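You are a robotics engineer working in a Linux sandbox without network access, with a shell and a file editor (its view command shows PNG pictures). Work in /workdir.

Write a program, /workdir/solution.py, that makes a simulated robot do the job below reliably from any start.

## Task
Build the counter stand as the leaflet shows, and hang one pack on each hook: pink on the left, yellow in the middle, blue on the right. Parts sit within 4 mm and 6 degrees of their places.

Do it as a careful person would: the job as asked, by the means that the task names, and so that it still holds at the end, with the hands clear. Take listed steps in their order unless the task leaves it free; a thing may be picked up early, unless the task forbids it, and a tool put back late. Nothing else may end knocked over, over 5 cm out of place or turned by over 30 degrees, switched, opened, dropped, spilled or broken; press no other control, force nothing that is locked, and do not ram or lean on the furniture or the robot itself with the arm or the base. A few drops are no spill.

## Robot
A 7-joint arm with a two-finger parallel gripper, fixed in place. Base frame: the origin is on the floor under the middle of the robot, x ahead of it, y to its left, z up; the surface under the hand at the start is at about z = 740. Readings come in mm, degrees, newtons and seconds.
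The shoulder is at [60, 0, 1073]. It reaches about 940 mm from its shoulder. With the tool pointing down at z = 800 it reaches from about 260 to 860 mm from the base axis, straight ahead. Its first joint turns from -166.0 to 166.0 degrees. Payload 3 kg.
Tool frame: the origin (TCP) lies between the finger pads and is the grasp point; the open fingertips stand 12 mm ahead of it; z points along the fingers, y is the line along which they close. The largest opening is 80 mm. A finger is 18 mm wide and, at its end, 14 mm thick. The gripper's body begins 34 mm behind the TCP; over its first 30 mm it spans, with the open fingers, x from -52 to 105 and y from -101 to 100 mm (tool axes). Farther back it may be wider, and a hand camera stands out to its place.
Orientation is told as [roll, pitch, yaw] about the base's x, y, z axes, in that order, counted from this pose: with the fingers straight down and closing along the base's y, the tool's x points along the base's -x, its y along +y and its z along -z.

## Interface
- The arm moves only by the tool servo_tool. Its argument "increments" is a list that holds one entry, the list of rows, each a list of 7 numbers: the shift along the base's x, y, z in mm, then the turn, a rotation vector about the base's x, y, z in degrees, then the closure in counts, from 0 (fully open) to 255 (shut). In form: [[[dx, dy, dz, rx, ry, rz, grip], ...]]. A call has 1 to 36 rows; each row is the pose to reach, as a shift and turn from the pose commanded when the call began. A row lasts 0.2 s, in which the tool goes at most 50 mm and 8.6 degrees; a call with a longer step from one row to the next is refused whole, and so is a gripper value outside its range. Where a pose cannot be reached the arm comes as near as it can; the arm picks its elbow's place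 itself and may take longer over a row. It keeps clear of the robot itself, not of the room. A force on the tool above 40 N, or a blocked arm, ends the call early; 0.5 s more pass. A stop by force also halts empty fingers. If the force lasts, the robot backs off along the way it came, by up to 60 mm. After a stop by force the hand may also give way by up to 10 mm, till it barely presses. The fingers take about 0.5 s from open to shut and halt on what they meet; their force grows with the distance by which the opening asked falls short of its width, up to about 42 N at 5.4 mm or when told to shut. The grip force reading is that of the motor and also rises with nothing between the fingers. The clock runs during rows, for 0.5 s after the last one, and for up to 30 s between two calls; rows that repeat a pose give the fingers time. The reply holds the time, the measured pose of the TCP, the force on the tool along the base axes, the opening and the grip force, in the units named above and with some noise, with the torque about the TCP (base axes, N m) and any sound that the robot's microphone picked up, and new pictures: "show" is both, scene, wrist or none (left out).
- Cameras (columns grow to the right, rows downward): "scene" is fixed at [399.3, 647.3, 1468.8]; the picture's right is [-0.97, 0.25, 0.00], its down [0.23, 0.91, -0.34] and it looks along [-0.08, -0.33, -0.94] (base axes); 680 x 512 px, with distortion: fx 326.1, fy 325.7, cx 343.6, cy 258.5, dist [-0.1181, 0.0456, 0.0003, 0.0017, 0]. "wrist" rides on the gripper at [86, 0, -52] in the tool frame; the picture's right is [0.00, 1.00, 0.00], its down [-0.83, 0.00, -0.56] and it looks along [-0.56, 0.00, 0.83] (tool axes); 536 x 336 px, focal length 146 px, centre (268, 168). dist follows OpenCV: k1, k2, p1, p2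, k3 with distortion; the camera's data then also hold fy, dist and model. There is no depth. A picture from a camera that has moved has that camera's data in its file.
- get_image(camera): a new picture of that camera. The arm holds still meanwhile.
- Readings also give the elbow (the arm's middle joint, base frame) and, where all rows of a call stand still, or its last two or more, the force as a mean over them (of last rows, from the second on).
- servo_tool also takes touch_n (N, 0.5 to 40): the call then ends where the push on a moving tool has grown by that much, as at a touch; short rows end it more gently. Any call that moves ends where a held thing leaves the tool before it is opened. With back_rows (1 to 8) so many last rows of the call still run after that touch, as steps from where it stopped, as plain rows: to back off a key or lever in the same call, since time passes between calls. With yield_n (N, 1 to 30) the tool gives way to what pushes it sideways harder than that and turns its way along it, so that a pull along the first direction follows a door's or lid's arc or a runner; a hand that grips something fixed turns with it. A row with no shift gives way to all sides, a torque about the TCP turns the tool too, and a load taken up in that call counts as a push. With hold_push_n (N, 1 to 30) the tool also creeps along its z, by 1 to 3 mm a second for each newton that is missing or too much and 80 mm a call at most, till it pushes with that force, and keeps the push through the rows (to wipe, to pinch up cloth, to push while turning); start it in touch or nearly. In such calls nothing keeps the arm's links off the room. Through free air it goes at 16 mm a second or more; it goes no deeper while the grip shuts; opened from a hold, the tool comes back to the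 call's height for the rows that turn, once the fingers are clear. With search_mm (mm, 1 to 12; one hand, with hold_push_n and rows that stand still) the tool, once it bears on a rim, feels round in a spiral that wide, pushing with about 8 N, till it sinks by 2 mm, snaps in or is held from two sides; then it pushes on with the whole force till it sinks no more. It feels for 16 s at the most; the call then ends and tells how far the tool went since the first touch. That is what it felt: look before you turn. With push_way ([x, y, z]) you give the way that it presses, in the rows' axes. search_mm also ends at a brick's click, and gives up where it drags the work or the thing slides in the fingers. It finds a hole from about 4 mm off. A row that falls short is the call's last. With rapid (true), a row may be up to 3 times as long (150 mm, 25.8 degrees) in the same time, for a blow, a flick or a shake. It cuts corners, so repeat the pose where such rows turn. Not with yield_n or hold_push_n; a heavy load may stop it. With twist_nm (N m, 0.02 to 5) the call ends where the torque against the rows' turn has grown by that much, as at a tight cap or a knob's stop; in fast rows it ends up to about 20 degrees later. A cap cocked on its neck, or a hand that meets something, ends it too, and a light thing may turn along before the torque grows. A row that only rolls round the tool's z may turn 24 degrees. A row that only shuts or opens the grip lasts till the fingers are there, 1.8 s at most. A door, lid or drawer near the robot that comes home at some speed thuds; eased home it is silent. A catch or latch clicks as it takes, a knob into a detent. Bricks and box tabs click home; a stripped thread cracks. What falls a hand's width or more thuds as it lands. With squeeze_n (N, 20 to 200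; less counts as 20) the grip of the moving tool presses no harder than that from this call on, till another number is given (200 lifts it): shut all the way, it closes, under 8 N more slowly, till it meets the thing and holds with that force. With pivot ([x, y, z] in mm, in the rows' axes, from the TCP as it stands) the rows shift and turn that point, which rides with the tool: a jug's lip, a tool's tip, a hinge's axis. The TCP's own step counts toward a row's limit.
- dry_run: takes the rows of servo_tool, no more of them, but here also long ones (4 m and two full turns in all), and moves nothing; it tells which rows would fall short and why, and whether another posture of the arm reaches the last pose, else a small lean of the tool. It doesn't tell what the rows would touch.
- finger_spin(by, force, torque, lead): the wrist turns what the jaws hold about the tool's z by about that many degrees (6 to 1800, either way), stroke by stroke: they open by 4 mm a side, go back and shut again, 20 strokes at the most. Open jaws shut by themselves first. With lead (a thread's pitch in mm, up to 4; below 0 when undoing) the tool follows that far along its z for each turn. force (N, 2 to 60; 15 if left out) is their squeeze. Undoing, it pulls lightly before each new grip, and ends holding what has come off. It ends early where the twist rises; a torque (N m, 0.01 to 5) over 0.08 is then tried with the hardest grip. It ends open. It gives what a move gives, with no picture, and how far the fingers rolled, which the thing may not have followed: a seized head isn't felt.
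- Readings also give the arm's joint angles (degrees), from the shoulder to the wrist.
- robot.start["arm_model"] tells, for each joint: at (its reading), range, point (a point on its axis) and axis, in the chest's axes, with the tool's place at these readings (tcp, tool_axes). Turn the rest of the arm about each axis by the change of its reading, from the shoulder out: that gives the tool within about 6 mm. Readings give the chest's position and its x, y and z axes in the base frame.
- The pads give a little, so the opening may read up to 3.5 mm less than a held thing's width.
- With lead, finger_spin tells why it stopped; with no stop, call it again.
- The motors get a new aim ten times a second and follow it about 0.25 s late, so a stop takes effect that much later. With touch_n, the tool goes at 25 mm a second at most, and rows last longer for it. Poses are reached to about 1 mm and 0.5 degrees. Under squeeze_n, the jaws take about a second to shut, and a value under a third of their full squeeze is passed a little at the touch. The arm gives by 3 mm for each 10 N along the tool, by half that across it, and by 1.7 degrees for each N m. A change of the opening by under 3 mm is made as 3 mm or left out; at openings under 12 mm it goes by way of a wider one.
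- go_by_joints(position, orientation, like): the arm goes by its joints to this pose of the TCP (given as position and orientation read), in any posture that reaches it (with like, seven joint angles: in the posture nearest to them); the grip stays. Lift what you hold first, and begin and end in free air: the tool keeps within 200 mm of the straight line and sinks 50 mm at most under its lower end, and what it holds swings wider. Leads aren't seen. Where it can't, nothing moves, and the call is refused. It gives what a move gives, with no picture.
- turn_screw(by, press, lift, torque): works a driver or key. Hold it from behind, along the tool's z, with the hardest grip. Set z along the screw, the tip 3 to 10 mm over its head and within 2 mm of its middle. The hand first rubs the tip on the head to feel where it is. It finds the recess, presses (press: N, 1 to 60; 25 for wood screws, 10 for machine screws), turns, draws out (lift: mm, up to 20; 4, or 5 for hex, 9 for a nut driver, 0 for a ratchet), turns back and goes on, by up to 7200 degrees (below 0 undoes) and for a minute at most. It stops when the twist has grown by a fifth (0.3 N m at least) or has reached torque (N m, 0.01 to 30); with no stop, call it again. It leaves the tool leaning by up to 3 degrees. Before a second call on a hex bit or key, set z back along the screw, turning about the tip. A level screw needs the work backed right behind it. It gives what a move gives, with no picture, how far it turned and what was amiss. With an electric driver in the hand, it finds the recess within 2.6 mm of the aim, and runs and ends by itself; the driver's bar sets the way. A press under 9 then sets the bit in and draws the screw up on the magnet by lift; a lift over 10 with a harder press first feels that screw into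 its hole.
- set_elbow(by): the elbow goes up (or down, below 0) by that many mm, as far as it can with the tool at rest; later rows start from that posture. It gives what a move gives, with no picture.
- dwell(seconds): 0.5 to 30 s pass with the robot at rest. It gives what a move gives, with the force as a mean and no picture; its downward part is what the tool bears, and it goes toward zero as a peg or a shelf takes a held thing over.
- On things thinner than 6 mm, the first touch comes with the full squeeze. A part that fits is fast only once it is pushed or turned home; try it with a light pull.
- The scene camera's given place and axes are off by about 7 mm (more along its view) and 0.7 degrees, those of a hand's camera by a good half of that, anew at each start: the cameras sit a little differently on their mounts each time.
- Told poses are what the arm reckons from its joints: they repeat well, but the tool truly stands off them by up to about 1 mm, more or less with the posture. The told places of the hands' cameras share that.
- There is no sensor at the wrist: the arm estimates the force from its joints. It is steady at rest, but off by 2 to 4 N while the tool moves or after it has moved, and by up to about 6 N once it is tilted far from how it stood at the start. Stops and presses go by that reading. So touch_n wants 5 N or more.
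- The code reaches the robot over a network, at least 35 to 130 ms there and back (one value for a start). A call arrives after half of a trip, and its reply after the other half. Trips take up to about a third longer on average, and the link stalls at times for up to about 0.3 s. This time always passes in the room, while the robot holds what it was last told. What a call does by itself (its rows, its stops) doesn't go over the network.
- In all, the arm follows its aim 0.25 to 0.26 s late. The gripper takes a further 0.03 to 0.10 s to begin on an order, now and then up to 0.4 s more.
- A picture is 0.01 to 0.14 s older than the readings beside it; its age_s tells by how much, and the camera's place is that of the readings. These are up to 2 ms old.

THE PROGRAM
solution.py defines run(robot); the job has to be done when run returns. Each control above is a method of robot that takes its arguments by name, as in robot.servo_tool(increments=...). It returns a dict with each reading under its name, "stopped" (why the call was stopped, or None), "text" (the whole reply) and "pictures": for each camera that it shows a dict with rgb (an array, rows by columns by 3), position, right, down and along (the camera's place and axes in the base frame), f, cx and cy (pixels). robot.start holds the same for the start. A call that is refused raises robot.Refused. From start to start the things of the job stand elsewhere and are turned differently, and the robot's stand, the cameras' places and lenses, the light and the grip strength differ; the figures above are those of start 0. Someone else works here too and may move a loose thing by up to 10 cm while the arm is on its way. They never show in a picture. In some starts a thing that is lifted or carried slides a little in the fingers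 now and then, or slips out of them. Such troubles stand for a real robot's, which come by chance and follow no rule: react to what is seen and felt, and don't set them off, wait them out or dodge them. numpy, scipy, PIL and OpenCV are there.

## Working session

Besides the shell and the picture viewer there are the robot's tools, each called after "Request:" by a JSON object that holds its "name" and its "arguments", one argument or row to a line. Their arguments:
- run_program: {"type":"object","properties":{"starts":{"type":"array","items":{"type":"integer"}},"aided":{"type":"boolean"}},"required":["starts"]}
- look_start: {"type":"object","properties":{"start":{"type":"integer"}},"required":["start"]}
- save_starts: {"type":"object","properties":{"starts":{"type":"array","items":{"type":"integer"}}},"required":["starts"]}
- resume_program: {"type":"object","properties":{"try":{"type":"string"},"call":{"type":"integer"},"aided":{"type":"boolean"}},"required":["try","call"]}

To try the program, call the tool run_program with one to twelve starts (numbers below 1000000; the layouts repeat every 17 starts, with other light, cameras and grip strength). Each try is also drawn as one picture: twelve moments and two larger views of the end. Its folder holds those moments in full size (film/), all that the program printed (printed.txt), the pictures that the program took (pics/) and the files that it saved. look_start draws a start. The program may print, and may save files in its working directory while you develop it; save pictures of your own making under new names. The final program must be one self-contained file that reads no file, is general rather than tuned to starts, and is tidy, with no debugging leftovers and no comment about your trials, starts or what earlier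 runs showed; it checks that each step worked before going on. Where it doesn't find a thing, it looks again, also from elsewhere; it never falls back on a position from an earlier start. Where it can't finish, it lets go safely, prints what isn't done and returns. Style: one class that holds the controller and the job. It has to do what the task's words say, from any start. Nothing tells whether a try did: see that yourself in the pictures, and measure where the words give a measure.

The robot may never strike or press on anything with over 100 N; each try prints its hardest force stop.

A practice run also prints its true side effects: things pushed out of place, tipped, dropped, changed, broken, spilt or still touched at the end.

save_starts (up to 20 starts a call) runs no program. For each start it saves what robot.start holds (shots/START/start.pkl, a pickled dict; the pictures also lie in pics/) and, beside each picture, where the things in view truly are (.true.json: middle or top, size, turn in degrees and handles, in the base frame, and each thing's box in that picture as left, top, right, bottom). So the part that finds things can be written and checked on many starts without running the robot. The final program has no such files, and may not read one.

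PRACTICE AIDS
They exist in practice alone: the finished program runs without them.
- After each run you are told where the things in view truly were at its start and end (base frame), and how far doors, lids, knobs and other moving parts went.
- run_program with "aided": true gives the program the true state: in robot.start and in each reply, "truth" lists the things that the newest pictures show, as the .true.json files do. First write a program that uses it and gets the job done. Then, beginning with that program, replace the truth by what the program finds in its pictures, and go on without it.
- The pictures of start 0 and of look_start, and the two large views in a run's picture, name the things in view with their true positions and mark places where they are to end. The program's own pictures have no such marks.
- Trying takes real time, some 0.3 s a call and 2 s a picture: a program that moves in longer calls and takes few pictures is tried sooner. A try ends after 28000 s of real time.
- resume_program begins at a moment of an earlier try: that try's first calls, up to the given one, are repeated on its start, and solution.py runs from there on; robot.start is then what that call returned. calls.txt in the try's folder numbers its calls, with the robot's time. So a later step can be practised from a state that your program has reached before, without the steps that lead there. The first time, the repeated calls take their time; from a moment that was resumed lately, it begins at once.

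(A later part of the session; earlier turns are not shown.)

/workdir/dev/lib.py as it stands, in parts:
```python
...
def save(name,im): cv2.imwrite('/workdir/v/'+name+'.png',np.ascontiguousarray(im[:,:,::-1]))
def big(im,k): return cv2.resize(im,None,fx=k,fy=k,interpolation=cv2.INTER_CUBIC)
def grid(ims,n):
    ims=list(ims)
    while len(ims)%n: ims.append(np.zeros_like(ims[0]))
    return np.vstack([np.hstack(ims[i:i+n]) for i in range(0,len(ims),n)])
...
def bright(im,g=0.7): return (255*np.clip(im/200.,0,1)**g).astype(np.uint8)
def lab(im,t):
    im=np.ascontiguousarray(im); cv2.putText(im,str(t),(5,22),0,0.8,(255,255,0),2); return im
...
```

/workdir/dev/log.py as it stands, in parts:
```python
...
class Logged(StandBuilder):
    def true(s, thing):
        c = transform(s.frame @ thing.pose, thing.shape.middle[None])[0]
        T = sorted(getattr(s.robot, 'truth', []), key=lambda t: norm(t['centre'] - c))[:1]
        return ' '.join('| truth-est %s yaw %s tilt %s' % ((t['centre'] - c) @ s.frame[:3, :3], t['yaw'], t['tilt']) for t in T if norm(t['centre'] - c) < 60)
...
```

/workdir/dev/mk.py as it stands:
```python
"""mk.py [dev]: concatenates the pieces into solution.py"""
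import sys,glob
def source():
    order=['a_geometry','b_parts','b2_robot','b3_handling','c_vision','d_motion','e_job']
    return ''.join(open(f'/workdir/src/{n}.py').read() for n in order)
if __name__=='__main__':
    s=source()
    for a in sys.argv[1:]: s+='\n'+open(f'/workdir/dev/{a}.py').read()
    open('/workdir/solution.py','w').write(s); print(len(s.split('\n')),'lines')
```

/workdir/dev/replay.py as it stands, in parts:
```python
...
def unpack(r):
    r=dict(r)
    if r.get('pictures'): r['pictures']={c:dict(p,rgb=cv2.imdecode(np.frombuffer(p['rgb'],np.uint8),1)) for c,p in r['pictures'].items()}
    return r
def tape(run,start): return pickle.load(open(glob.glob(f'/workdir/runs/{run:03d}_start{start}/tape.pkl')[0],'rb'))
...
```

Request:
{"name": "run_program", "arguments": {
  "starts": [1,2,3,5,6,7,8,10,11,12,13,14],
  "aided": true
}}

```text
start 1: the program ran to its end; ended at 58 s after 28 calls; force stops 0; side effects: none; picture: runs/013_start1/film.png
truly, at the start (base frame, mm): stand upright middle [672.0, 247.0, 890.0], turned -45.0 degrees; stand upright middle [728.0, 191.0, 890.0], turned -45.0 degrees; notched bar middle [234.0, 496.0, 759.0], turned 45.0 degrees; display hook middle [586.0, 197.0, 781.0], turned -45.0 degrees; hair clip pack middle [546.0, 23.0, 794.0], turned -45.0 degrees; display hook middle [615.0, 169.0, 781.0], turned -45.0 degrees; hair band pack middle [602.0, -34.0, 794.0], turned -45.0 degrees; display hook middle [643.0, 141.0, 781.0], turned -45.0 degrees; hair pin pack middle [489.0, 79.0, 794.0], turned -45.0 degrees; notched bar middle [199.0, 531.0, 759.0], turned 45.0 degrees; display hook middle [671.0, 112.0, 781.0], turned -45.0 degrees; hair clip pack middle [643.0, 7.0, 794.0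], turned -45.0 degrees; display hook middle [699.0, 84.0, 781.0], turned -45.0 degrees; hair band pack middle [530.0, 120.0, 794.0], turned -45.0 degrees; display hook middle [728.0, 56.0, 781.0], turned -45.0 degrees; hair pin pack middle [587.0, 64.0, 794.0], turned -45.0 degrees
truly, at the end (base frame, mm): stand upright middle [632.0, 276.0, 883.0], turned -43.0 degrees; stand upright middle [728.0, 191.0, 890.0], turned -45.0 degrees; notched bar middle [234.0, 496.0, 759.0], turned 45.0 degrees; display hook middle [586.0, 197.0, 781.0], turned -45.0 degrees; hair clip pack middle [546.0, 23.0, 794.0], turned -45.0 degrees; display hook middle [615.0, 169.0, 781.0], turned -45.0 degrees; hair band pack middle [602.0, -34.0, 794.0], turned -45.0 degrees; display hook middle [643.0, 141.0, 781.0], turned -45.0 degrees; hair pin pack middle [489.0, 79.0, 794.0], turned -45.0 degrees; notched bar middle [199.0, 531.0, 759.0], turned 45.0 degrees; display hook middle [671.0, 112.0, 781.0], turned -45.0 degrees; hair clip pack middle [643.0, 7.0, 794.0], turned -45.0 degrees; display hook middle [699.0, 84.0, 781.0], turned -45.0 degrees; hair band pack middle [530.0, 120.0, 794.0], turned -45.0 degrees; display hook middle [728.0, 56.0, 781.0], turned -45.0 degrees; hair pin pack middle [587.0, 64.0, 794.0], turned -45.0 degrees
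^^^^^^^^^^^^
  File "solution.py", line 806, in _run
    self._servo(rows[:count], **options)
    ~~~~~~~~~~~^^^^^^^^^^^^^^^^^^^^^^^^^
  File "solution.py", line 797, in _servo
    raise RuntimeError(f"the {lost.name} slipped out of the fingers")
RuntimeError: the upright slipped out of the fingers

real 105 cpu 15 calls 29

start 2: the program ran to its end; ended at 640 s after 299 calls; force stops 0; side effects: none; picture: runs/013_start2/film.png
truly, at the start (base frame, mm): stand upright middle [600.0, -300.0, 890.0], turned -90.0 degrees; stand upright middle [600.0, -380.0, 890.0], turned -90.0 degrees; notched bar middle [328.0, -39.0, 751.0], turned -81.0 degrees; display hook middle [504.0, -275.0, 781.0], turned -90.0 degrees; hair clip pack middle [352.0, -370.0, 794.0], turned -90.0 degrees; display hook middle [504.0, -315.0, 781.0], turned -90.0 degrees; hair band pack middle [352.0, -450.0, 794.0], turned -90.0 degrees; display hook middle [504.0, -355.0, 781.0], turned -90.0 degrees; hair pin pack middle [352.0, -290.0, 794.0], turned -90.0 degrees; notched bar middle [476.0, 455.0, 751.0], turned 153.0 degrees; display hook middle [504.0, -395.0, 781.0], turned -90.0 degrees; hair clip pack middle [410.0, -450.0, 794.0], turned -90.0 degrees; display hook middle [504.0, -435.0, 781.0], turned -90.0 degrees; hair band pack middle [410.0, -290.0, 794.0], turned -90.0 degrees; display hook middle [504.0, -475.0, 781.0], turned -90.0 degrees; hair pin pack middle [410.0, -370.0, 794.0], turned -90.0 degrees
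truly, at the end (base frame, mm): stand upright middle [533.0, 90.0, 896.0], turned -90.0 degrees; stand upright middle [533.0, -190.0, 896.0], turned -90.0 degrees; notched bar middle [526.0, -50.0, 980.0], turned -90.0 degrees; display hook middle [498.0, -50.0, 984.0], turned -90.0 degrees; hair clip pack middle [495.0, 34.0, 808.0], turned -90.0 degrees; display hook middle [500.0, -50.0, 862.0], turned -90.0 degrees; hair band pack middle [493.0, -51.0, 930.0], turned -90.0 degrees; display hook middle [500.0, -136.0, 862.0], turned -90.0 degrees; hair pin pack middle [494.0, -136.0, 808.0], turned -90.0 degrees; notched bar middle [527.0, -50.0, 858.0], turned 90.0 degrees; display hook middle [500.0, 34.0, 862.0], turned -90.0 degrees; hair clip pack middle [493.0, 35.0, 930.0], turned -90.0 degrees; display hook middle [498.0, 34.0, 984.0], turned -90.0 degrees; hair band pack middle [495.0, -50.0, 808.0], turned -90.0 degrees; display hook middle [498.0, -135.0, 984.0], turned -90.0 degrees; hair pin pack middle [493.0, -134.0, 930.0], turned -90.0 degrees
real 827 cpu 41 calls 300

start 3: the program ran to its end; ended at 634 s after 302 calls; force stops 0; side effects: none; picture: runs/013_start3/film.png
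truly, at the start (base frame, mm): stand upright middle [650.0, -300.0, 890.0], turned -90.0 degrees; stand upright middle [650.0, -380.0, 890.0], turned -90.0 degrees; notched bar middle [516.0, 185.0, 759.0], turned 0.0 degrees; display hook middle [554.0, -275.0, 781.0], turned -90.0 degrees; hair clip pack middle [402.0, -370.0, 794.0], turned -90.0 degrees; display hook middle [554.0, -315.0, 781.0], turned -90.0 degrees; hair band pack middle [402.0, -450.0, 794.0], turned -90.0 degrees; display hook middle [554.0, -355.0, 781.0], turned -90.0 degrees; hair pin pack middle [402.0, -290.0, 794.0], turned -90.0 degrees; notched bar middle [516.0, 235.0, 759.0], turned 0.0 degrees; display hook middle [554.0, -395.0, 781.0], turned -90.0 degrees; hair clip pack middle [460.0, -450.0, 794.0], turned -90.0 degrees; display hook middle [554.0, -435.0, 781.0], turned -90.0 degrees; hair band pack middle [460.0, -290.0, 794.0], turned -90.0 degrees; display hook middle [554.0, -475.0, 781.0], turned -90.0 degrees; hair pin pack middle [460.0, -370.0, 794.0], turned -90.0 degrees
truly, at the end (base frame, mm): stand upright middle [583.0, 90.0, 896.0], turned -90.0 degrees; stand upright middle [583.0, -190.0, 896.0], turned -90.0 degrees; notched bar middle [577.0, -51.0, 858.0], turned -90.0 degrees; display hook middle [548.0, -50.0, 984.0], turned -90.0 degrees; hair clip pack middle [545.0, 33.0, 808.0], turned -90.0 degrees; display hook middle [550.0, -51.0, 862.0], turned -90.0 degrees; hair band pack middle [541.0, -50.0, 930.0], turned -91.0 degrees; display hook middle [550.0, -136.0, 862.0], turned -90.0 degrees; hair pin pack middle [544.0, -137.0, 808.0], turned -90.0 degrees; notched bar middle [576.0, -50.0, 980.0], turned -90.0 degrees; display hook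 middle [550.0, 34.0, 862.0], turned -90.0 degrees; hair clip pack middle [542.0, 34.0, 930.0], turned -88.0 degrees; display hook middle [548.0, 35.0, 984.0], turned -90.0 degrees; hair band pack middle [545.0, -52.0, 808.0], turned -90.0 degrees; display hook middle [548.0, -135.0, 984.0], turned -90.0 degrees; hair pin pack middle [543.0, -134.0, 930.0], turned -90.0 degrees
real 809 cpu 39 calls 303

start 5: the program ran to its end; ended at 340 s after 162 calls; force stops 0; side effects: none; picture: runs/013_start5/film.png
truly, at the start (base frame, mm): stand upright middle [672.0, 318.0, 890.0], turned -45.0 degrees; stand upright middle [728.0, 261.0, 890.0], turned -45.0 degrees; notched bar middle [234.0, 566.0, 759.0], turned 45.0 degrees; display hook middle [586.0, 268.0, 781.0], turned -45.0 degrees; hair clip pack middle [546.0, 93.0, 794.0], turned -45.0 degrees; display hook middle [615.0, 240.0, 781.0], turned -45.0 degrees; hair band pack middle [602.0, 37.0, 794.0], turned -45.0 degrees; display hook middle [643.0, 212.0, 781.0], turned -45.0 degrees; hair pin pack middle [489.0, 150.0, 794.0], turned -45.0 degrees; notched bar middle [199.0, 602.0, 759.0], turned 45.0 degrees; display hook middle [671.0, 183.0, 781.0], turned -45.0 degrees; hair clip pack middle [643.0, 78.0, 794.0], turned -45.0 degrees; display hook middle [699.0, 155.0, 781.0], turned -45.0 degrees; hair band pack middle [530.0, 191.0, 794.0], turned -45.0 degrees; display hook middle [728.0, 127.0, 781.0], turned -45.0 degrees; hair pin pack middle [587.0, 134.0, 794.0], turned -45.0 degrees
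truly, at the end (base frame, mm): stand upright middle [349.0, 547.0, 896.0], turned -45.0 degrees; stand upright middle [547.0, 349.0, 896.0], turned -45.0 degrees; notched bar middle [444.0, 444.0, 858.0], turned -45.0 degrees; display hook middle [586.0, 268.0, 781.0], turned -45.0 degrees; hair clip pack middle [361.0, 480.0, 808.0], turned -42.0 degrees; display hook middle [424.0, 424.0, 862.0], turned -45.0 degrees; hair band pack middle [602.0, 37.0, 794.0], turned -45.0 degrees; display hook middle [484.0, 364.0, 862.0], turned -45.0 degrees; hair pin pack middle [480.0, 362.0, 808.0], turned -45.0 degrees; notched bar middle [199.0, 602.0, 759.0], turned 45.0 degrees; display hook middle [364.0, 485.0, 862.0], turned -45.0 degrees; hair clip pack middle [643.0, 78.0, 794.0], turned -45.0 degrees; display hook middle [699.0, 155.0, 781.0], turned -45.0 degrees; hair band pack middle [533.0, 188.0, 800.0], turned -45.0 degrees; display hook middle [728.0, 127.0, 781.0], turned -45.0 degrees; hair pin pack middle [587.0, 134.0, 794.0], turned -45.0 degrees
^^^^^^^^^^^^^
  File "solution.py", line 806, in _run
    self._servo(rows[:count], **options)
    ~~~~~~~~~~~^^^^^^^^^^^^^^^^^^^^^^^^^
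  File "solution.py", line 797, in _servo
    raise RuntimeError(f"the {lost.name} slipped out of the fingers")
RuntimeError: the yellow slipped out of the fingers

real 459 cpu 28 calls 163

start 6: the program ran to its end; ended at 95 s after 45 calls; force stops 0; side effects: none; picture: runs/013_start6/film.png
truly, at the start (base frame, mm): stand upright middle [742.0, 176.0, 890.0], turned -45.0 degrees; stand upright middle [799.0, 120.0, 890.0], turned -45.0 degrees; notched bar middle [292.0, 436.0, 759.0], turned 44.0 degrees; display hook middle [657.0, 127.0, 781.0], turned -45.0 degrees; hair clip pack middle [617.0, -48.0, 794.0], turned -45.0 degrees; display hook middle [685.0, 98.0, 781.0], turned -45.0 degrees; hair band pack middle [673.0, -105.0, 794.0], turned -45.0 degrees; display hook middle [714.0, 70.0, 781.0], turned -45.0 degrees; hair pin pack middle [560.0, 8.0, 794.0], turned -45.0 degrees; notched bar middle [178.0, 674.0, 751.0], turned -138.0 degrees; display hook middle [742.0, 42.0, 781.0], turned -45.0 degrees; hair clip pack middle [714.0, -64.0, 794.0], turned -45.0 degrees; display hook middle [770.0, 13.0, 781.0], turned -45.0 degrees; hair band pack middle [601.0, 49.0, 794.0], turned -45.0 degrees; display hook middle [798.0, -15.0, 781.0], turned -45.0 degrees; hair pin pack middle [658.0, -7.0, 794.0], turned -45.0 degrees
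truly, at the end (base frame, mm): stand upright middle [743.0, 176.0, 891.0], turned -45.0 degrees; stand upright middle [746.0, 126.0, 755.0], turned -137.0 degrees; notched bar middle [292.0, 436.0, 759.0], turned 44.0 degrees; display hook middle [657.0, 127.0, 781.0], turned -45.0 degrees; hair clip pack middle [617.0, -48.0, 794.0], turned -45.0 degrees; display hook middle [685.0, 98.0, 781.0], turned -45.0 degrees; display hook middle [714.0, 70.0, 781.0], turned -45.0 degrees; hair pin pack middle [560.0, 8.0, 794.0], turned -45.0 degrees; notched bar middle [488.0, 276.0, 765.0], turned 135.0 degrees; display hook middle [742.0, 42.0, 781.0], turned -45.0 degrees; display hook middle [770.0, 13.0, 781.0], turned -45.0 degrees; hair band pack middle [601.0, 49.0, 794.0], turned -45.0 degrees; display hook middle [798.0, -15.0, 781.0], turned -45.0 degrees; hair pin pack middle [658.0, -7.0, 794.0], turned -45.0 degrees; price strip middle [243.0, 477.0, 766.0], turned 45.0 degrees; header sign middle [206.0, 515.0, 782.0], turned 45.0 degrees
^^^^^^^^^^^^
  File "solution.py", line 806, in _run
    self._servo(rows[:count], **options)
    ~~~~~~~~~~~^^^^^^^^^^^^^^^^^^^^^^^^^
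  File "solution.py", line 797, in _servo
    raise RuntimeError(f"the {lost.name} slipped out of the fingers")
RuntimeError: the upright slipped out of the fingers

real 145 cpu 18 calls 46

start 7: the program ran to its end; ended at 114 s after 66 calls; force stops 0; side effects: hs upright1 is still touched; picture: runs/013_start7/film.png
truly, at the start (base frame, mm): stand upright middle [778.0, 283.0, 890.0], turned -45.0 degrees; stand upright middle [834.0, 226.0, 890.0], turned -45.0 degrees; notched bar middle [340.0, 531.0, 759.0], turned 45.0 degrees; display hook middle [692.0, 233.0, 781.0], turned -45.0 degrees; hair clip pack middle [652.0, 58.0, 794.0], turned -45.0 degrees; display hook middle [721.0, 204.0, 781.0], turned -45.0 degrees; hair band pack middle [709.0, 1.0, 794.0], turned -45.0 degrees; display hook middle [749.0, 176.0, 781.0], turned -45.0 degrees; hair pin pack middle [595.0, 115.0, 794.0], turned -45.0 degrees; notched bar middle [305.0, 566.0, 759.0], turned 45.0 degrees; display hook middle [777.0, 148.0, 781.0], turned -45.0 degrees; hair clip pack middle [750.0, 42.0, 794.0], turned -45.0 degrees; display hook middle [805.0, 120.0, 781.0], turned -45.0 degrees; hair band pack middle [636.0, 156.0, 794.0], turned -45.0 degrees; display hook middle [834.0, 91.0, 781.0], turned -45.0 degrees; hair pin pack middle [693.0, 99.0, 794.0], turned -45.0 degrees
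truly, at the end (base frame, mm): stand upright middle [456.0, 512.0, 896.0], turned -45.0 degrees; stand upright middle [654.0, 313.0, 937.0], turned -45.0 degrees; notched bar middle [340.0, 531.0, 759.0], turned 45.0 degrees; display hook middle [692.0, 233.0, 781.0], turned -45.0 degrees; hair clip pack middle [652.0, 58.0, 794.0], turned -45.0 degrees; display hook middle [721.0, 204.0, 781.0], turned -45.0 degrees; hair band pack middle [709.0, 1.0, 794.0], turned -45.0 degrees; display hook middle [749.0, 176.0, 781.0], turned -45.0 degrees; hair pin pack middle [595.0, 115.0, 794.0], turned -45.0 degrees; notched bar middle [305.0, 566.0, 759.0], turned 45.0 degrees; display hook middle [777.0, 148.0, 781.0], turned -45.0 degrees; display hook middle [805.0, 120.0, 781.0], turned -45.0 degrees; hair band pack middle [636.0, 156.0, 794.0], turned -45.0 degrees; display hook middle [834.0, 91.0, 781.0], turned -45.0 degrees; hair pin pack middle [693.0, 99.0, 794.0], turned -45.0 degrees; price strip middle [257.0, 586.0, 766.0], turned 51.0 degrees
ace.name, show(s._goal(place))); return super()._put(place)
                                                          ~~~~~~~~~~~~^^^^^^^
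  File "solution.py", line 989, in _put
    raise RuntimeError(f"the {thing.name} did not go into its place")
RuntimeError: the upright did not go into its place

real 206 cpu 16 calls 67

start 8: the program ran to its end; ended at 220 s after 106 calls; force stops 0; side effects: none; picture: runs/013_start8/film.png
truly, at the start (base frame, mm): stand upright middle [672.0, 247.0, 890.0], turned -45.0 degrees; stand upright middle [728.0, 191.0, 890.0], turned -45.0 degrees; notched bar middle [234.0, 496.0, 759.0], turned 45.0 degrees; display hook middle [586.0, 197.0, 781.0], turned -45.0 degrees; hair clip pack middle [546.0, 23.0, 794.0], turned -45.0 degrees; display hook middle [615.0, 169.0, 781.0], turned -45.0 degrees; hair band pack middle [602.0, -34.0, 794.0], turned -45.0 degrees; display hook middle [643.0, 141.0, 781.0], turned -45.0 degrees; hair pin pack middle [489.0, 79.0, 794.0], turned -45.0 degrees; notched bar middle [52.0, 669.0, 751.0], turned -137.0 degrees; display hook middle [671.0, 112.0, 781.0], turned -45.0 degrees; hair clip pack middle [643.0, 7.0, 794.0], turned -45.0 degrees; display hook middle [699.0, 84.0, 781.0], turned -45.0 degrees; hair band pack middle [530.0, 120.0, 794.0], turned -45.0 degrees; display hook middle [728.0, 56.0, 781.0], turned -45.0 degrees; hair pin pack middle [587.0, 64.0, 794.0], turned -45.0 degrees
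truly, at the end (base frame, mm): stand upright middle [350.0, 477.0, 896.0], turned -45.0 degrees; stand upright middle [548.0, 279.0, 896.0], turned -45.0 degrees; notched bar middle [445.0, 374.0, 858.0], turned -45.0 degrees; display hook middle [586.0, 197.0, 781.0], turned -45.0 degrees; hair clip pack middle [546.0, 23.0, 794.0], turned -45.0 degrees; display hook middle [615.0, 169.0, 781.0], turned -45.0 degrees; hair band pack middle [602.0, -34.0, 794.0], turned -45.0 degrees; display hook middle [486.0, 295.0, 864.0], turned -45.0 degrees; hair pin pack middle [489.0, 79.0, 794.0], turned -45.0 degrees; notched bar middle [52.0, 669.0, 751.0], turned -137.0 degrees; display hook middle [673.0, 111.0, 781.0], turned -46.0 degrees; hair clip pack middle [643.0, 7.0, 794.0], turned -45.0 degrees; display hook middle [699.0, 84.0, 781.0], turned -45.0 degrees; hair band pack middle [530.0, 120.0, 794.0], turned -45.0 degrees; display hook middle [728.0, 56.0, 781.0], turned -45.0 degrees; hair pin pack middle [587.0, 64.0, 794.0], turned -45.0 degrees
^^^^^^^^^^^^^^^
  File "solution.py", line 806, in _run
    self._servo(rows[:count], **options)
    ~~~~~~~~~~~^^^^^^^^^^^^^^^^^^^^^^^^^
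  File "solution.py", line 797, in _servo
    raise RuntimeError(f"the {lost.name} slipped out of the fingers")
RuntimeError: the hook slipped out of the fingers

real 340 cpu 25 calls 107

start 10: the program ran to its end; ended at 625 s after 302 calls; force stops 0; side effects: none; picture: runs/013_start10/film.png
truly, at the start (base frame, mm): stand upright middle [742.0, 247.0, 890.0], turned -45.0 degrees; stand upright middle [799.0, 191.0, 890.0], turned -45.0 degrees; notched bar middle [328.0, 285.0, 755.0], turned -41.0 degrees; display hook middle [657.0, 197.0, 781.0], turned -45.0 degrees; hair clip pack middle [617.0, 23.0, 794.0], turned -45.0 degrees; display hook middle [685.0, 169.0, 781.0], turned -45.0 degrees; hair band pack middle [673.0, -34.0, 794.0], turned -45.0 degrees; display hook middle [714.0, 141.0, 781.0], turned -45.0 degrees; hair pin pack middle [560.0, 79.0, 794.0], turned -45.0 degrees; notched bar middle [111.0, 655.0, 751.0], turned -137.0 degrees; display hook middle [742.0, 112.0, 781.0], turned -45.0 degrees; hair clip pack middle [714.0, 7.0, 794.0], turned -45.0 degrees; display hook middle [770.0, 84.0, 781.0], turned -45.0 degrees; hair band pack middle [601.0, 120.0, 794.0], turned -45.0 degrees; display hook middle [798.0, 56.0, 781.0], turned -45.0 degrees; hair pin pack middle [658.0, 63.0, 794.0], turned -45.0 degrees
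truly, at the end (base frame, mm): stand upright middle [419.0, 476.0, 896.0], turned -45.0 degrees; stand upright middle [617.0, 278.0, 896.0], turned -45.0 degrees; notched bar middle [515.0, 372.0, 858.0], turned -45.0 degrees; display hook middle [494.0, 352.0, 984.0], turned -45.0 degrees; hair clip pack middle [431.0, 410.0, 808.0], turned -45.0 degrees; display hook middle [495.0, 353.0, 862.0], turned -45.0 degrees; hair band pack middle [489.0, 349.0, 930.0], turned -45.0 degrees; display hook middle [556.0, 293.0, 862.0], turned -45.0 degrees; hair pin pack middle [552.0, 289.0, 808.0], turned -45.0 degrees; notched bar middle [513.0, 372.0, 980.0], turned 135.0 degrees; display hook middle [435.0, 413.0, 862.0], turned -45.0 degrees; hair clip pack middle [430.0, 409.0, 930.0], turned -45.0 degrees; display hook middle [433.0, 413.0, 984.0], turned -45.0 degrees; hair band pack middle [492.0, 350.0, 808.0], turned -45.0 degrees; display hook middle [554.0, 292.0, 984.0], turned -45.0 degrees; hair pin pack middle [550.0, 290.0, 930.0], turned -45.0 degrees
real 805 cpu 38 calls 303

start 11: the program ran to its end; ended at 651 s after 299 calls; force stops 0; side effects: none; picture: runs/013_start11/film.png
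truly, at the start (base frame, mm): stand upright middle [742.0, 177.0, 890.0], turned -45.0 degrees; stand upright middle [799.0, 120.0, 890.0], turned -45.0 degrees; notched bar middle [305.0, 425.0, 759.0], turned 45.0 degrees; display hook middle [657.0, 127.0, 781.0], turned -45.0 degrees; hair clip pack middle [617.0, -48.0, 794.0], turned -45.0 degrees; display hook middle [685.0, 98.0, 781.0], turned -45.0 degrees; hair band pack middle [673.0, -105.0, 794.0], turned -45.0 degrees; display hook middle [714.0, 70.0, 781.0], turned -45.0 degrees; hair pin pack middle [560.0, 8.0, 794.0], turned -45.0 degrees; notched bar middle [269.0, 460.0, 759.0], turned 45.0 degrees; display hook middle [742.0, 42.0, 781.0], turned -45.0 degrees; hair clip pack middle [714.0, -64.0, 794.0], turned -45.0 degrees; display hook middle [770.0, 14.0, 781.0], turned -45.0 degrees; hair band pack middle [601.0, 50.0, 794.0], turned -45.0 degrees; display hook middle [798.0, -15.0, 781.0], turned -45.0 degrees; hair pin pack middle [658.0, -7.0, 794.0], turned -45.0 degrees
truly, at the end (base frame, mm): stand upright middle [419.0, 405.0, 896.0], turned -45.0 degrees; stand upright middle [617.0, 207.0, 896.0], turned -45.0 degrees; notched bar middle [515.0, 302.0, 858.0], turned -45.0 degrees; display hook middle [493.0, 282.0, 984.0], turned -45.0 degrees; hair clip pack middle [432.0, 339.0, 808.0], turned -45.0 degrees; display hook middle [433.0, 342.0, 984.0], turned -45.0 degrees; hair band pack middle [489.0, 279.0, 930.0], turned -45.0 degrees; display hook middle [556.0, 222.0, 862.0], turned -45.0 degrees; hair pin pack middle [551.0, 218.0, 808.0], turned -45.0 degrees; notched bar middle [513.0, 301.0, 980.0], turned -45.0 degrees; display hook middle [435.0, 342.0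, 862.0], turned -45.0 degrees; hair clip pack middle [430.0, 338.0, 930.0], turned -45.0 degrees; display hook middle [496.0, 282.0, 862.0], turned -45.0 degrees; hair band pack middle [492.0, 279.0, 808.0], turned -45.0 degrees; display hook middle [553.0, 222.0, 984.0], turned -45.0 degrees; hair pin pack middle [550.0, 219.0, 930.0], turned -45.0 degrees
real 882 cpu 39 calls 300

start 12: the program ran to its end; ended at 662 s after 320 calls; force stops 0; side effects: none; picture: runs/013_start12/film.png
truly, at the start (base frame, mm): stand upright middle [813.0, 247.0, 890.0], turned -45.0 degrees; stand upright middle [870.0, 191.0, 890.0], turned -45.0 degrees; notched bar middle [571.0, 502.0, 756.0], turned -44.0 degrees; display hook middle [728.0, 197.0, 781.0], turned -45.0 degrees; hair clip pack middle [687.0, 22.0, 794.0], turned -45.0 degrees; display hook middle [756.0, 169.0, 781.0], turned -45.0 degrees; hair band pack middle [744.0, -34.0, 794.0], turned -45.0 degrees; display hook middle [784.0, 141.0, 781.0], turned -45.0 degrees; hair pin pack middle [631.0, 79.0, 794.0], turned -45.0 degrees; notched bar middle [340.0, 531.0, 759.0], turned 45.0 degrees; display hook middle [813.0, 112.0, 781.0], turned -45.0 degrees; hair clip pack middle [785.0, 7.0, 794.0], turned -45.0 degrees; display hook middle [841.0, 84.0, 781.0], turned -45.0 degrees; hair band pack middle [672.0, 120.0, 794.0], turned -45.0 degrees; display hook middle [869.0, 56.0, 781.0], turned -45.0 degrees; hair pin pack middle [728.0, 63.0, 794.0], turned -45.0 degrees
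truly, at the end (base frame, mm): stand upright middle [490.0, 476.0, 896.0], turned -45.0 degrees; stand upright middle [688.0, 278.0, 896.0], turned -45.0 degrees; notched bar middle [586.0, 372.0, 858.0], turned -45.0 degrees; display hook middle [505.0, 412.0, 984.0], turned -45.0 degrees; hair clip pack middle [503.0, 408.0, 808.0], turned -45.0 degrees; display hook middle [506.0, 413.0, 862.0], turned -45.0 degrees; hair band pack middle [562.0, 348.0, 930.0], turned -45.0 degrees; display hook middle [626.0, 293.0, 862.0], turned -45.0 degrees; hair pin pack middle [622.0, 288.0, 808.0], turned -45.0 degrees; notched bar middle [585.0, 371.0, 980.0], turned -45.0 degrees; display hook middle [566.0, 353.0, 862.0], turned -45.0 degrees; hair clip pack middle [502.0, 406.0, 930.0], turned -45.0 degrees; display hook middle [625.0, 292.0, 984.0], turned -45.0 degrees; hair band pack middle [563.0, 348.0, 808.0], turned -45.0 degrees; display hook middle [565.0, 351.0, 984.0], turned -45.0 degrees; hair pin pack middle [621.0, 288.0, 930.0], turned -45.0 degrees
real 856 cpu 39 calls 321

start 13: the program ran to its end; ended at 86 s after 44 calls; force stops 0; side effects: none; picture: runs/013_start13/film.png
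truly, at the start (base frame, mm): stand upright middle [742.0, 247.0, 890.0], turned -45.0 degrees; stand upright middle [799.0, 191.0, 890.0], turned -45.0 degrees; notched bar middle [617.0, 436.0, 751.0], turned -41.0 degrees; display hook middle [657.0, 197.0, 781.0], turned -45.0 degrees; hair clip pack middle [617.0, 23.0, 794.0], turned -45.0 degrees; display hook middle [685.0, 169.0, 781.0], turned -45.0 degrees; hair band pack middle [673.0, -34.0, 794.0], turned -45.0 degrees; display hook middle [714.0, 141.0, 781.0], turned -45.0 degrees; hair pin pack middle [560.0, 79.0, 794.0], turned -45.0 degrees; notched bar middle [289.0, 508.0, 759.0], turned 46.0 degrees; display hook middle [742.0, 112.0, 781.0], turned -45.0 degrees; hair clip pack middle [714.0, 7.0, 794.0], turned -45.0 degrees; display hook middle [770.0, 84.0, 781.0], turned -45.0 degrees; hair band pack middle [601.0, 120.0, 794.0], turned -45.0 degrees; display hook middle [798.0, 56.0, 781.0], turned -45.0 degrees; hair pin pack middle [658.0, 63.0, 794.0], turned -45.0 degrees
truly, at the end (base frame, mm): stand upright middle [571.0, 306.0, 887.0], turned -35.0 degrees; stand upright middle [799.0, 191.0, 890.0], turned -45.0 degrees; notched bar middle [489.0, 346.0, 765.0], turned -45.0 degrees; display hook middle [657.0, 197.0, 781.0], turned -45.0 degrees; display hook middle [685.0, 169.0, 781.0], turned -45.0 degrees; display hook middle [714.0, 141.0, 781.0], turned -45.0 degrees; hair pin pack middle [560.0, 79.0, 794.0], turned -45.0 degrees; notched bar middle [289.0, 508.0, 759.0], turned 46.0 degrees; display hook middle [742.0, 112.0, 781.0], turned -45.0 degrees; display hook middle [770.0, 84.0, 781.0], turned -45.0 degrees; display hook middle [798.0, 56.0, 781.0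], turned -45.0 degrees; price strip middle [268.0, 556.0, 766.0], turned 46.0 degrees; header sign middle [195.0, 614.0, 782.0], turned 45.0 degrees; stand base middle [499.0, 358.0, 764.0], turned -45.0 degrees
^^^^^^^^^^^^
  File "solution.py", line 806, in _run
    self._servo(rows[:count], **options)
    ~~~~~~~~~~~^^^^^^^^^^^^^^^^^^^^^^^^^
  File "solution.py", line 797, in _servo
    raise RuntimeError(f"the {lost.name} slipped out of the fingers")
RuntimeError: the upright slipped out of the fingers

real 131 cpu 15 calls 45

start 14: the program ran to its end; ended at 116 s after 58 calls; force stops 0; side effects: none; picture: runs/013_start14/film.png
truly, at the start (base frame, mm): stand upright middle [672.0, 247.0, 890.0], turned -45.0 degrees; stand upright middle [728.0, 191.0, 890.0], turned -45.0 degrees; notched bar middle [293.0, 264.0, 751.0], turned -22.0 degrees; display hook middle [586.0, 197.0, 781.0], turned -45.0 degrees; hair clip pack middle [546.0, 23.0, 794.0], turned -45.0 degrees; display hook middle [615.0, 169.0, 781.0], turned -45.0 degrees; hair band pack middle [602.0, -34.0, 794.0], turned -45.0 degrees; display hook middle [643.0, 141.0, 781.0], turned -45.0 degrees; hair pin pack middle [489.0, 79.0, 794.0], turned -45.0 degrees; notched bar middle [194.0, 554.0, 759.0], turned 47.0 degrees; display hook middle [671.0, 112.0, 781.0], turned -45.0 degrees; hair clip pack middle [643.0, 7.0, 794.0], turned -45.0 degrees; display hook middle [699.0, 84.0, 781.0], turned -45.0 degrees; hair band pack middle [530.0, 120.0, 794.0], turned -45.0 degrees; display hook middle [728.0, 56.0, 781.0], turned -45.0 degrees; hair pin pack middle [587.0, 64.0, 794.0], turned -45.0 degrees
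truly, at the end (base frame, mm): stand upright middle [350.0, 477.0, 896.0], turned -45.0 degrees; stand upright middle [548.0, 279.0, 896.0], turned -45.0 degrees; notched bar middle [293.0, 264.0, 751.0], turned -22.0 degrees; display hook middle [586.0, 197.0, 781.0], turned -45.0 degrees; hair clip pack middle [546.0, 23.0, 794.0], turned -45.0 degrees; display hook middle [615.0, 169.0, 781.0], turned -45.0 degrees; hair band pack middle [602.0, -34.0, 794.0], turned -45.0 degrees; display hook middle [643.0, 141.0, 781.0], turned -45.0 degrees; hair pin pack middle [489.0, 79.0, 794.0], turned -45.0 degrees; notched bar middle [194.0, 554.0, 759.0], turned 47.0 degrees; display hook middle [671.0, 112.0, 781.0], turned -45.0 degrees; hair clip pack middle [643.0, 7.0, 794.0], turned -45.0 degrees; display hook middle [699.0, 84.0, 781.0], turned -45.0 degrees; hair band pack middle [530.0, 120.0, 794.0], turned -45.0 degrees; display hook middle [728.0, 56.0, 781.0], turned -45.0 degrees; hair pin pack middle [587.0, 64.0, 794.0], turned -45.0 degrees
                                                                                                                                        ~~~~~~~~~~~~~^^^
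  File "solution.py", line 955, in _take
    raise RuntimeError(f"the fingers missed the {thing.name}")
RuntimeError: the fingers missed the strip

real 188 cpu 17 calls 59
```

```bash
cd /workdir; for s in 1 5 6 8 13; do echo == $s; grep -B7 -m1 Traceback runs/013_start$s/log.txt | head -7 | cut -c1-330; done; python3 - <<'E'
import pickle
for s in (1,5,6,8,13):
    t=pickle.load(open(f'/workdir/runs/013_start{s}/tape.pkl','rb'))
    r=t[-3][2]; print(s,[l for l in r['text'].split('\n')[-3:]], r.get('stopped'), len(t[-3][1]['increments'][0]), [k for k in r if k not in('text','truth','pictures')][-4:])
E
```

```text
== 1
  #22 photo
    fit upright  0.68 [  65.  -250.3    6.3    0.2   -0.2    1.8] moved [ 0.1 -0.1 -0.2  0.  -0.1 -0.6] | truth-est [ 0.1 -0.1 -1.3] yaw -45.0 tilt 0
  #23 51s feel [  64.2 -251.8  271.8    0.2  -25.4    1.9] F [-1.1, 0.7, 0.4] op 44.0 q3 -22 q4 114 q6 31
  #24 53s move [  64.2 -251.8  272.     0.2  -25.4    1.9] F [-1.4, 0.9, 0.4] op 20.0 q3 -22 q4 114 q6 31
  #25 55s feel [  64.9 -251.3  324.7    0.2  -25.4    1.9] F [-0.8, -0.8, -2.7] op 20.0 q3 -24 q4 112 q6 37
PUT upright [  0.  140.   14.3   0.    0.    0. ]
  #26 58s move [  47.5 -150.7  360.8    0.1  -25.4    1.2] F [-0.6, -1.2, -0.5] op 0.0 q3 -20 q4 122 q6 35 heard: thud stopped in row 7: the held thing left the tool; the commanded pose is now the measured one
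== 5
TAKE yellow [-131.  -240.9    6.3    0.     0.1   -0.2] grasp [  0.  -21.   92.5   0.    0.  -90. ] roll 0 flip 0 room 1.9
  #156 332s move [-130.9 -262.1  150.5   -0.2    0.4  -90.3] F [-0.4, 0.1, -1.4] op 17.8 q3 -24 q4 134 q6 35
  #157 photo
    fit yellow  0.61 [-130.8 -240.9    5.6   -0.     0.3   -0. ] moved [ 0.2 -0.  -0.7 -0.   0.1  0.2] | truth-est [0.2 0.  1.8] yaw -45.0 tilt 0
  #158 335s feel [-129.8 -261.3   98.2   -0.3   -0.2  -90. ] F [0.8, 0.0, -0.5] op 17.8 q3 -21 q4 134 q6 28
  #159 337s move [-129.8 -261.3   98.2   -0.3   -0.2  -90. ] F [0.8, 0.0, -0.4] op 1.9 q3 -21 q4 134 q6 28
  #160 339s feel [-130.3 -261.3  147.4   -0.3   -0.2  -90.1] F [1.1, -0.8, -1.0] op 0.0 q3 -24 q4 134 q6 34 stopped in row 7: the held thing left the tool; the commanded pose is now the measured one
== 6
  #39 photo
    fit upright  0.65 [  65.1 -330.3    6.9   -0.1    0.1   -0.1] moved [-0.4  0.2  0.2 -0.1  0.   1. ] | truth-est [ 0.6  0.6 -0.2] yaw -45.0 tilt 0
  #40 88s feel [  65.6 -330.2  272.4   -0.   -25.    -0. ] F [0.5, 2.3, 0.9] op 44.4 q3 -21 q4 89 q6 45
  #41 89s move [  65.6 -330.2  272.5    0.1  -25.    -0. ] F [0.6, 2.2, 0.9] op 20.0 q3 -21 q4 89 q6 45
  #42 92s feel [  65.8 -330.4  324.5   -0.   -25.    -0. ] F [0.8, 1.3, 0.7] op 20.0 q3 -22 q4 86 q6 50
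PUT upright [  0.  140.   14.3   0.    0.    0. ]
  #43 95s move [ 32.6 -95.7 360.   -0.6 -25.1   0.1] F [0.2, 0.8, 1.6] op 0.0 q3 -18 q4 122 q6 35 heard: thud stopped in row 12: the held thing left the tool; the commanded pose is now the measured one
== 8
  #99 211s move [ -24.2 -345.7  138.5   -2.1  -16.6   68.4] F [0.8, -0.3, 0.8] op 31.3 q3 -4 q4 106 q6 50
  #100 213s move [ -11.4 -345.   104.7   -1.9  -16.    90.5] F [-0.7, 1.5, 0.3] op 31.3 q3 -1 q4 98 q6 55
  #101 photo
    fit hook  0.72 [ -10.8 -344.8   38.9   -0.    -2.2   -0.1] moved [ 0.2  0.3  0.3 -0.1 -0.1 -0.3] | truth-est [ 0.2 -0.7  1. ] yaw -45.0 tilt 2
  #102 216s feel [ -10.9 -345.1   52.9   -2.3  -15.8   90.6] F [0.2, 0.4, 2.1] op 31.3 q3 -0 q4 97 q6 50
  #103 217s move [ -10.7 -345.1   53.    -2.3  -15.8   90.6] F [0.6, 1.2, 2.4] op 15.1 q3 -0 q4 97 q6 50
  #104 220s feel [ -11.2 -344.9  105.3   -2.2  -15.8   90.6] F [0.3, 0.3, -0.5] op 0.0 q3 -2 q4 98 q6 54 stopped in row 8: the held thing left the tool; the commanded pose is now the measured one
== 13
  #38 photo
    fit upright  0.72 [  64.7 -249.8    8.     0.    -0.1   -0.1] moved [ 0.2  0.1  0.1 -0.1 -0.1 -0.5] | truth-est [ 0.3  0.2 -0.9] yaw -45.0 tilt 0
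  #39 79s feel [  64.7 -250.3  274.2   -0.   -25.    -0. ] F [1.2, -0.8, -0.3] op 44.5 q3 4 q4 99 q6 34
  #40 80s move [  64.7 -250.3  274.3   -0.   -25.    -0. ] F [1.4, -0.6, -0.2] op 19.8 q3 4 q4 99 q6 34
  #41 83s feel [  65.  -249.9  326.1   -0.   -24.9   -0. ] F [1.0, -0.5, -2.0] op 19.8 q3 4 q4 96 q6 40
PUT upright [  0.  140.   14.3   0.    0.    0. ]
  #42 86s move [ 27.  -24.1 361.5   0.4 -24.9  -0.3] F [-0.2, 0.3, 1.1] op 0.0 q3 10 q4 120 q6 34 stopped in row 12: the held thing left the tool; the commanded pose is now the measured one
1 ['chest axes: [[1.0, 0.0001, 0.0], [-0.0001, 1.0, 0.0], [0.0, 0.0, 1.0]]', 'heard: thud', 'stopped in row 7: the held thing left the tool; the commanded pose is now the measured one'] stopped in row 7: the held thing left the tool; the commanded pose is now the measured one 21 ['chest position', 'chest axes', 'heard', 'stopped in row 7']
5 ['chest position: [-0.0, -0.0, 1072.9]', 'chest axes: [[1.0, 0.0, 0.0], [0.0, 1.0, 0.0], [0.0, 0.0, 1.0]]', 'stopped in row 7: the held thing left the tool; the commanded pose is now the measured one'] stopped in row 7: the held thing left the tool; the commanded pose is now the measured one 8 ["joints allow a turn about the tool's z of", 'chest position', 'chest axes', 'stopped in row 7']
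6 ['chest axes: [[1.0, 0.0, -0.0001], [0.0, 1.0, 0.0], [0.0001, 0.0, 1.0]]', 'heard: thud', 'stopped in row 12: the held thing left the tool; the commanded pose is now the measured one'] stopped in row 12: the held thing left the tool; the commanded pose is now the measured one 23 ['chest position', 'chest axes', 'heard', 'stopped in row 12']
8 ['chest position: [0.1, -0.1, 1073.0]', 'chest axes: [[1.0, 0.0, 0.0], [0.0, 1.0, 0.0], [0.0, 0.0, 1.0]]', 'stopped in row 8: the held thing left the tool; the commanded pose is now the measured one'] stopped in row 8: the held thing left the tool; the commanded pose is now the measured one 8 ["joints allow a turn about the tool's z of", 'chest position', 'chest axes', 'stopped in row 8']
13 ['chest position: [-0.3, -0.0, 1073.1]', 'chest axes: [[1.0, 0.0001, 0.0001], [-0.0001, 1.0, 0.0], [-0.0001, 0.0, 1.0]]', 'stopped in row 12: the held thing left the tool; the commanded pose is now the measured one'] stopped in row 12: the held thing left the tool; the commanded pose is now the measured one 21 ["joints allow a turn about the tool's z of", 'chest position', 'chest axes', 'stopped in row 12']
```

```bash
cd /workdir; sed -n '/^TAKE upright/,$p' runs/013_start7/log.txt | tail -52 | head -32 | sed -e 's/(the readings are.*//' | cut -c1-200
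```

```text
  #37 79s feel [  65.5 -330.6  273.1   -0.1  -24.9   -0.8] F [-2.5, 1.7, -0.3] op 44.0 q3 -12 q4 72 q6 47
  #38 80s move [  65.6 -330.5  273.1   -0.1  -24.9   -0.8] F [-2.3, 1.5, -0.2] op 20.0 q3 -12 q4 72 q6 47
  #39 83s feel [  65.4 -330.3  324.8   -0.1  -24.9   -0.8] F [-0.6, 3.8, -2.8] op 20.0 q3 -13 q4 68 q6 52
PUT upright [   0.  -140.    14.3    0.     0.     0. ]
  #40 86s move [  -0.1 -140.1  326.7   -0.2  -24.8   -0. ] F [-1.1, 1.0, 0.7] op 20.0 q3 -13 q4 111 q6 34
  #41 photo
    fit upright held 0.60 [  -4.2 -140.2   58.    -0.     0.8   -0.1] moved [-3.3  0.7 -2.6  0.1  0.7 -0. ] | truth-est [  1.5   0.5 -10.3] yaw -45.0 tilt 0
  #42 88s feel [   0.7 -139.7  329.2   -0.2  -25.8    0.5] F [0.4, 3.1, 1.4] op 20.0 q3 -13 q4 111 q6 34
  #43 89s feel [   0.6 -140.2  326.1   -0.1  -25.8    0.5] F [-2.0, 1.8, 2.8] op 20.0 q3 -12 q4 111 q6 33 stopped in row 4: the force on the tool changed by as much as was asked; the commanded pose no
  #44 90s move [  -0.2 -139.5  328.5   -0.1  -25.8   -0.1] F [-0.7, 0.3, -1.8] op 20.0 q3 -13 q4 111 q6 33
  #45 photo
    fit upright held 0.63 [   1.1 -139.2   57.2    0.    -0.1   -0.2] moved [ 0.6  0.  -2.6 -0.   0.  -0. ] | truth-est [ 0.8  0.4 -7.4] yaw -45.0 tilt 1
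  #46 91s feel [  -0.8 -140.2  331.5   -0.1  -25.8   -0.1] F [-0.4, -0.1, -2.8] op 20.0 q3 -13 q4 111 q6 34
  #47 94s feel [   0.1 -139.4  292.    -0.3  -25.3   -0. ] F [-1.4, 1.5, 1.9] op 20.0 q3 -11 q4 113 q6 29 stopped in row 11: the force on the tool changed by as much as was asked; the commanded pose n
  #48 96s move [  -0.9 -141.   331.5    0.1  -25.7    0.4] F [0.3, 1.2, -2.0] op 20.0 q3 -12 q4 111 q6 34
  #49 photo
    fit upright held 0.63 [  -1.3 -139.8   59.6    0.2    0.3    0.3] moved [-1.2  0.  -0.6  0.   0.4 -0. ] | truth-est [ 0.5  0.1 -6.9] yaw -45.0 tilt 0
  #50 97s feel [   0.7 -139.9  332.3   -0.3  -25.9    0.1] F [-1.1, 0.7, -0.1] op 20.0 q3 -12 q4 111 q6 34
  #51 98s feel [   0.4 -139.8  325.7   -0.3  -26.1    0.1] F [0.0, 1.7, 1.9] op 20.0 q3 -11 q4 112 q6 32 stopped in row 4: the force on the tool changed by as much as was asked; the commanded pose now
  #52 100s move [   0.1 -140.   332.    -0.2  -26.1    0.1] F [-1.8, 1.2, -1.9] op 20.0 q3 -12 q4 111 q6 33
  #53 photo
    fit upright held 0.63 [   1.  -140.2   59.1   -0.1    0.3   -0.1] moved [-0.7 -0.1 -1.  -0.   0.3 -0. ] | truth-est [-0.1 -0.2 -6.4] yaw -45.0 tilt 1
  #54 101s feel [  -3.7 -140.   333.2   -0.3  -26.2    0.7] F [0.0, 1.7, -0.6] op 20.0 q3 -11 q4 112 q6 33
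  #55 104s feel [  -2.6 -140.2  292.1   -0.1  -26.2   -0. ] F [-0.8, 1.6, 1.6] op 20.0 q3 -10 q4 114 q6 28 stopped in row 12: the force on the tool changed by as much as was asked; the commanded pose 
  #56 106s move [  -3.5 -140.   332.7   -0.2  -26.2    0.1] F [-2.2, 1.9, -2.4] op 20.0 q3 -11 q4 112 q6 33
  #57 photo
    fit upright held 0.65 [  -2.2 -140.2   59.6   -0.1    0.    -0.1] moved [-0.1 -0.1 -0.2 -0.  -0.1 -0. ] | truth-est [ 0.1  0.4 -5.8] yaw -45.0 tilt 1
  #58 107s feel [  -1.6 -139.   333.6    0.1  -26.5    0.4] F [0.6, 1.2, -1.6] op 20.0 q3 -10 q4 112 q6 33
  #59 108s feel [  -1.  -139.2  325.1    0.   -26.3    0.4] F [-1.7, 1.2, -0.2] op 20.0 q3 -10 q4 112 q6 32 stopped in row 4: the force on the tool changed by as much as was asked; the commanded pose 
  #60 110s move [  -1.6 -138.2  334.7    0.   -26.4   -0.1] F [-1.1, 1.1, -3.0] op 20.0 q3 -10 q4 112 q6 33
  #61 photo
    fit upright held 0.66 [  -0.5 -137.6   62.5    0.1    0.2   -0.2] moved [-1.2 -0.   1.  -0.   0.3 -0. ] | truth-est [ 0.2  0.4 -6.8] yaw -45.0 tilt 1
```

```bash
cd /workdir/dev; python3 -c "
from replay import *
ims=[]
for s in (1,5,6,8,13,14):
    t=tape(13,s); w=unpack(t[-2][2])['pictures']['wrist']['rgb']; ims.append(lib.lab(lib.bright(w[::-1,::-1]),s))
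lib.save('a',lib.grid(ims,3))
for s in (1,2,3,5,6,7,8,10,11,12,13,14):
    t=tape(13,s); seen={}
    for n,(name,k,r) in enumerate(t):
        for x in r.get('truth',[]):
            if x['name'] in('price strip','header sign','stand base'):
                q=seen.setdefault(x['name'],[]); v=(x['centre'],x['yaw'],x['tilt'])
                if not q or norm(np.subtract(q[-1][1][0],v[0]))>4: q.append((n,v))
    print(s,{k[:6]:v[:2] for k,v in seen.items() if k!='stand base' or len(v)>1})
"; grep -B9 -m1 Traceback ../runs/013_start14/log.txt | cut -c1-250
```

```text
1 {}
2 {}
3 {}
5 {}
6 {'price ': [(45, ([243.0, 477.0, 766.0], 45.0, 0))], 'header': [(45, ([206.0, 515.0, 782.0], 45.0, 0))]}
7 {'price ': [(66, ([257.0, 586.0, 766.0], 51.0, 0))]}
8 {}
10 {}
11 {}
12 {}
13 {'price ': [(44, ([268.0, 556.0, 766.0], 46.0, 0))], 'header': [(44, ([195.0, 614.0, 782.0], 45.0, 0))]}
14 {}
  #49 103s move [-117.1  336.2  330.6  -16.5  -10.6  166.1] F [-0.6, 0.9, -1.0] op 17.0 q3 20 q4 124 q6 57
  #50 106s move [-121.5  356.    87.1  -16.7   -9.8  173. ] F [-0.3, 0.1, 0.9] op 17.0 q3 22 q4 129 q6 26
  #51 106s set_elbow [-121.6  356.1   86.9  -16.7   -9.8  173. ] F [-0.6, 0.0, 0.7] op 17.0 q3 22 q4 129 q6 26 out of reach, approached as far as the arm can: row 1
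  #52 photo
    fit strip  0.29 [-151.5  359.8    1.4   -2.2    1.    84. ] moved [-1.4 -0.3 -0.5 -0.8  0.2  0.8] 
  #53 110s feel [-122.5  357.5   33.5  -16.3   -9.5  173.9] F [0.0, 0.7, 0.1] op 17.0 q3 21 q4 127 q6 20
  #54 111s move [-122.5  357.5   33.5  -16.3   -9.5  173.9] F [-0.2, 0.8, 0.3] op 0.0 q3 21 q4 127 q6 20
  #55 113s move [-122.5  357.5   33.5  -16.3   -9.5  173.9] F [-0.1, 1.0, 0.3] op 17.0 q3 21 q4 127 q6 20
  #56 116s feel [-123.1  357.3   84.9  -16.3   -9.5  173.9] F [0.4, -0.4, 0.0] op 17.0 q3 21 q4 129 q6 26
Traceback (most recent call last):
```

View /workdir/v/a.png

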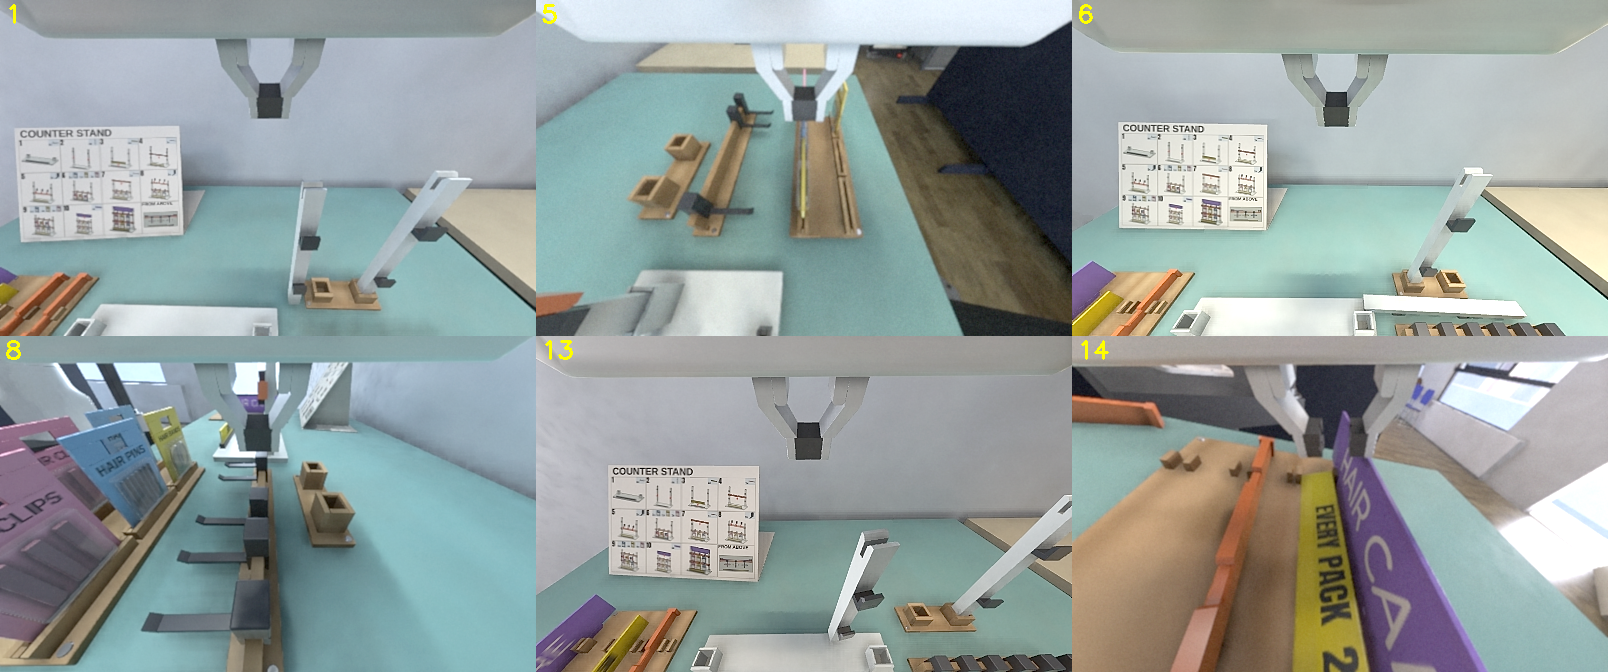

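```bash
cd /workdir/dev; grep -n -E "SURVEY" -A5 ../runs/013_start14/log.txt | cut -c1-150; python3 -c "
from replay import *
t=tape(13,14); ph=[n for n,x in enumerate(t) if x[0]=='get_image']; print(ph)
g=lambda n: unpack(t[n][2])['pictures']['wrist']['rgb'][::-1,::-1]
lib.save('a',lib.grid([lib.big(lib.bright(g(n)),1.5) for n in (ph[0],ph[1],ph[3],52)],2))
import json
for s in (14,31):
    import glob
    for f in glob.glob(f'/workdir/shots/{s}/pics/*scene.true.json'):
        print(s,[x for x in json.load(open(f)) if 'strip' in str(x) or 'header' in str(x)])
"
```

```text
24:SURVEY frame [453.1 382.4 740.3   0.1   0.2  45.1] eye [-3.4 -0.   3.  -0.3  0.4  0.2] white [1.0, 1.0, 0.9700000286102295] cpu 14
25-    leaflet 0.62 [152.8 372.3  -0.1  -0.7  30.   -7.5]
26-    header 0.61 [-75.2 386.2   3.8   0.1   1.5 -89.9]
27-    strip 0.43 [-150.1  360.1    1.9    2.3   -0.2  -96.9]
28-    bar 0.82 [-63.1 305.2   6.9   0.    1.8 -88.4]
29-    bar 0.73 [-197.9   30.2   -0.7   -0.1    0.2   23.2]
[2, 5, 8, 10, 12, 14, 16, 18, 20, 23, 25, 30, 35, 38, 43, 48, 52, 57, 58]
14 []
31 []
```

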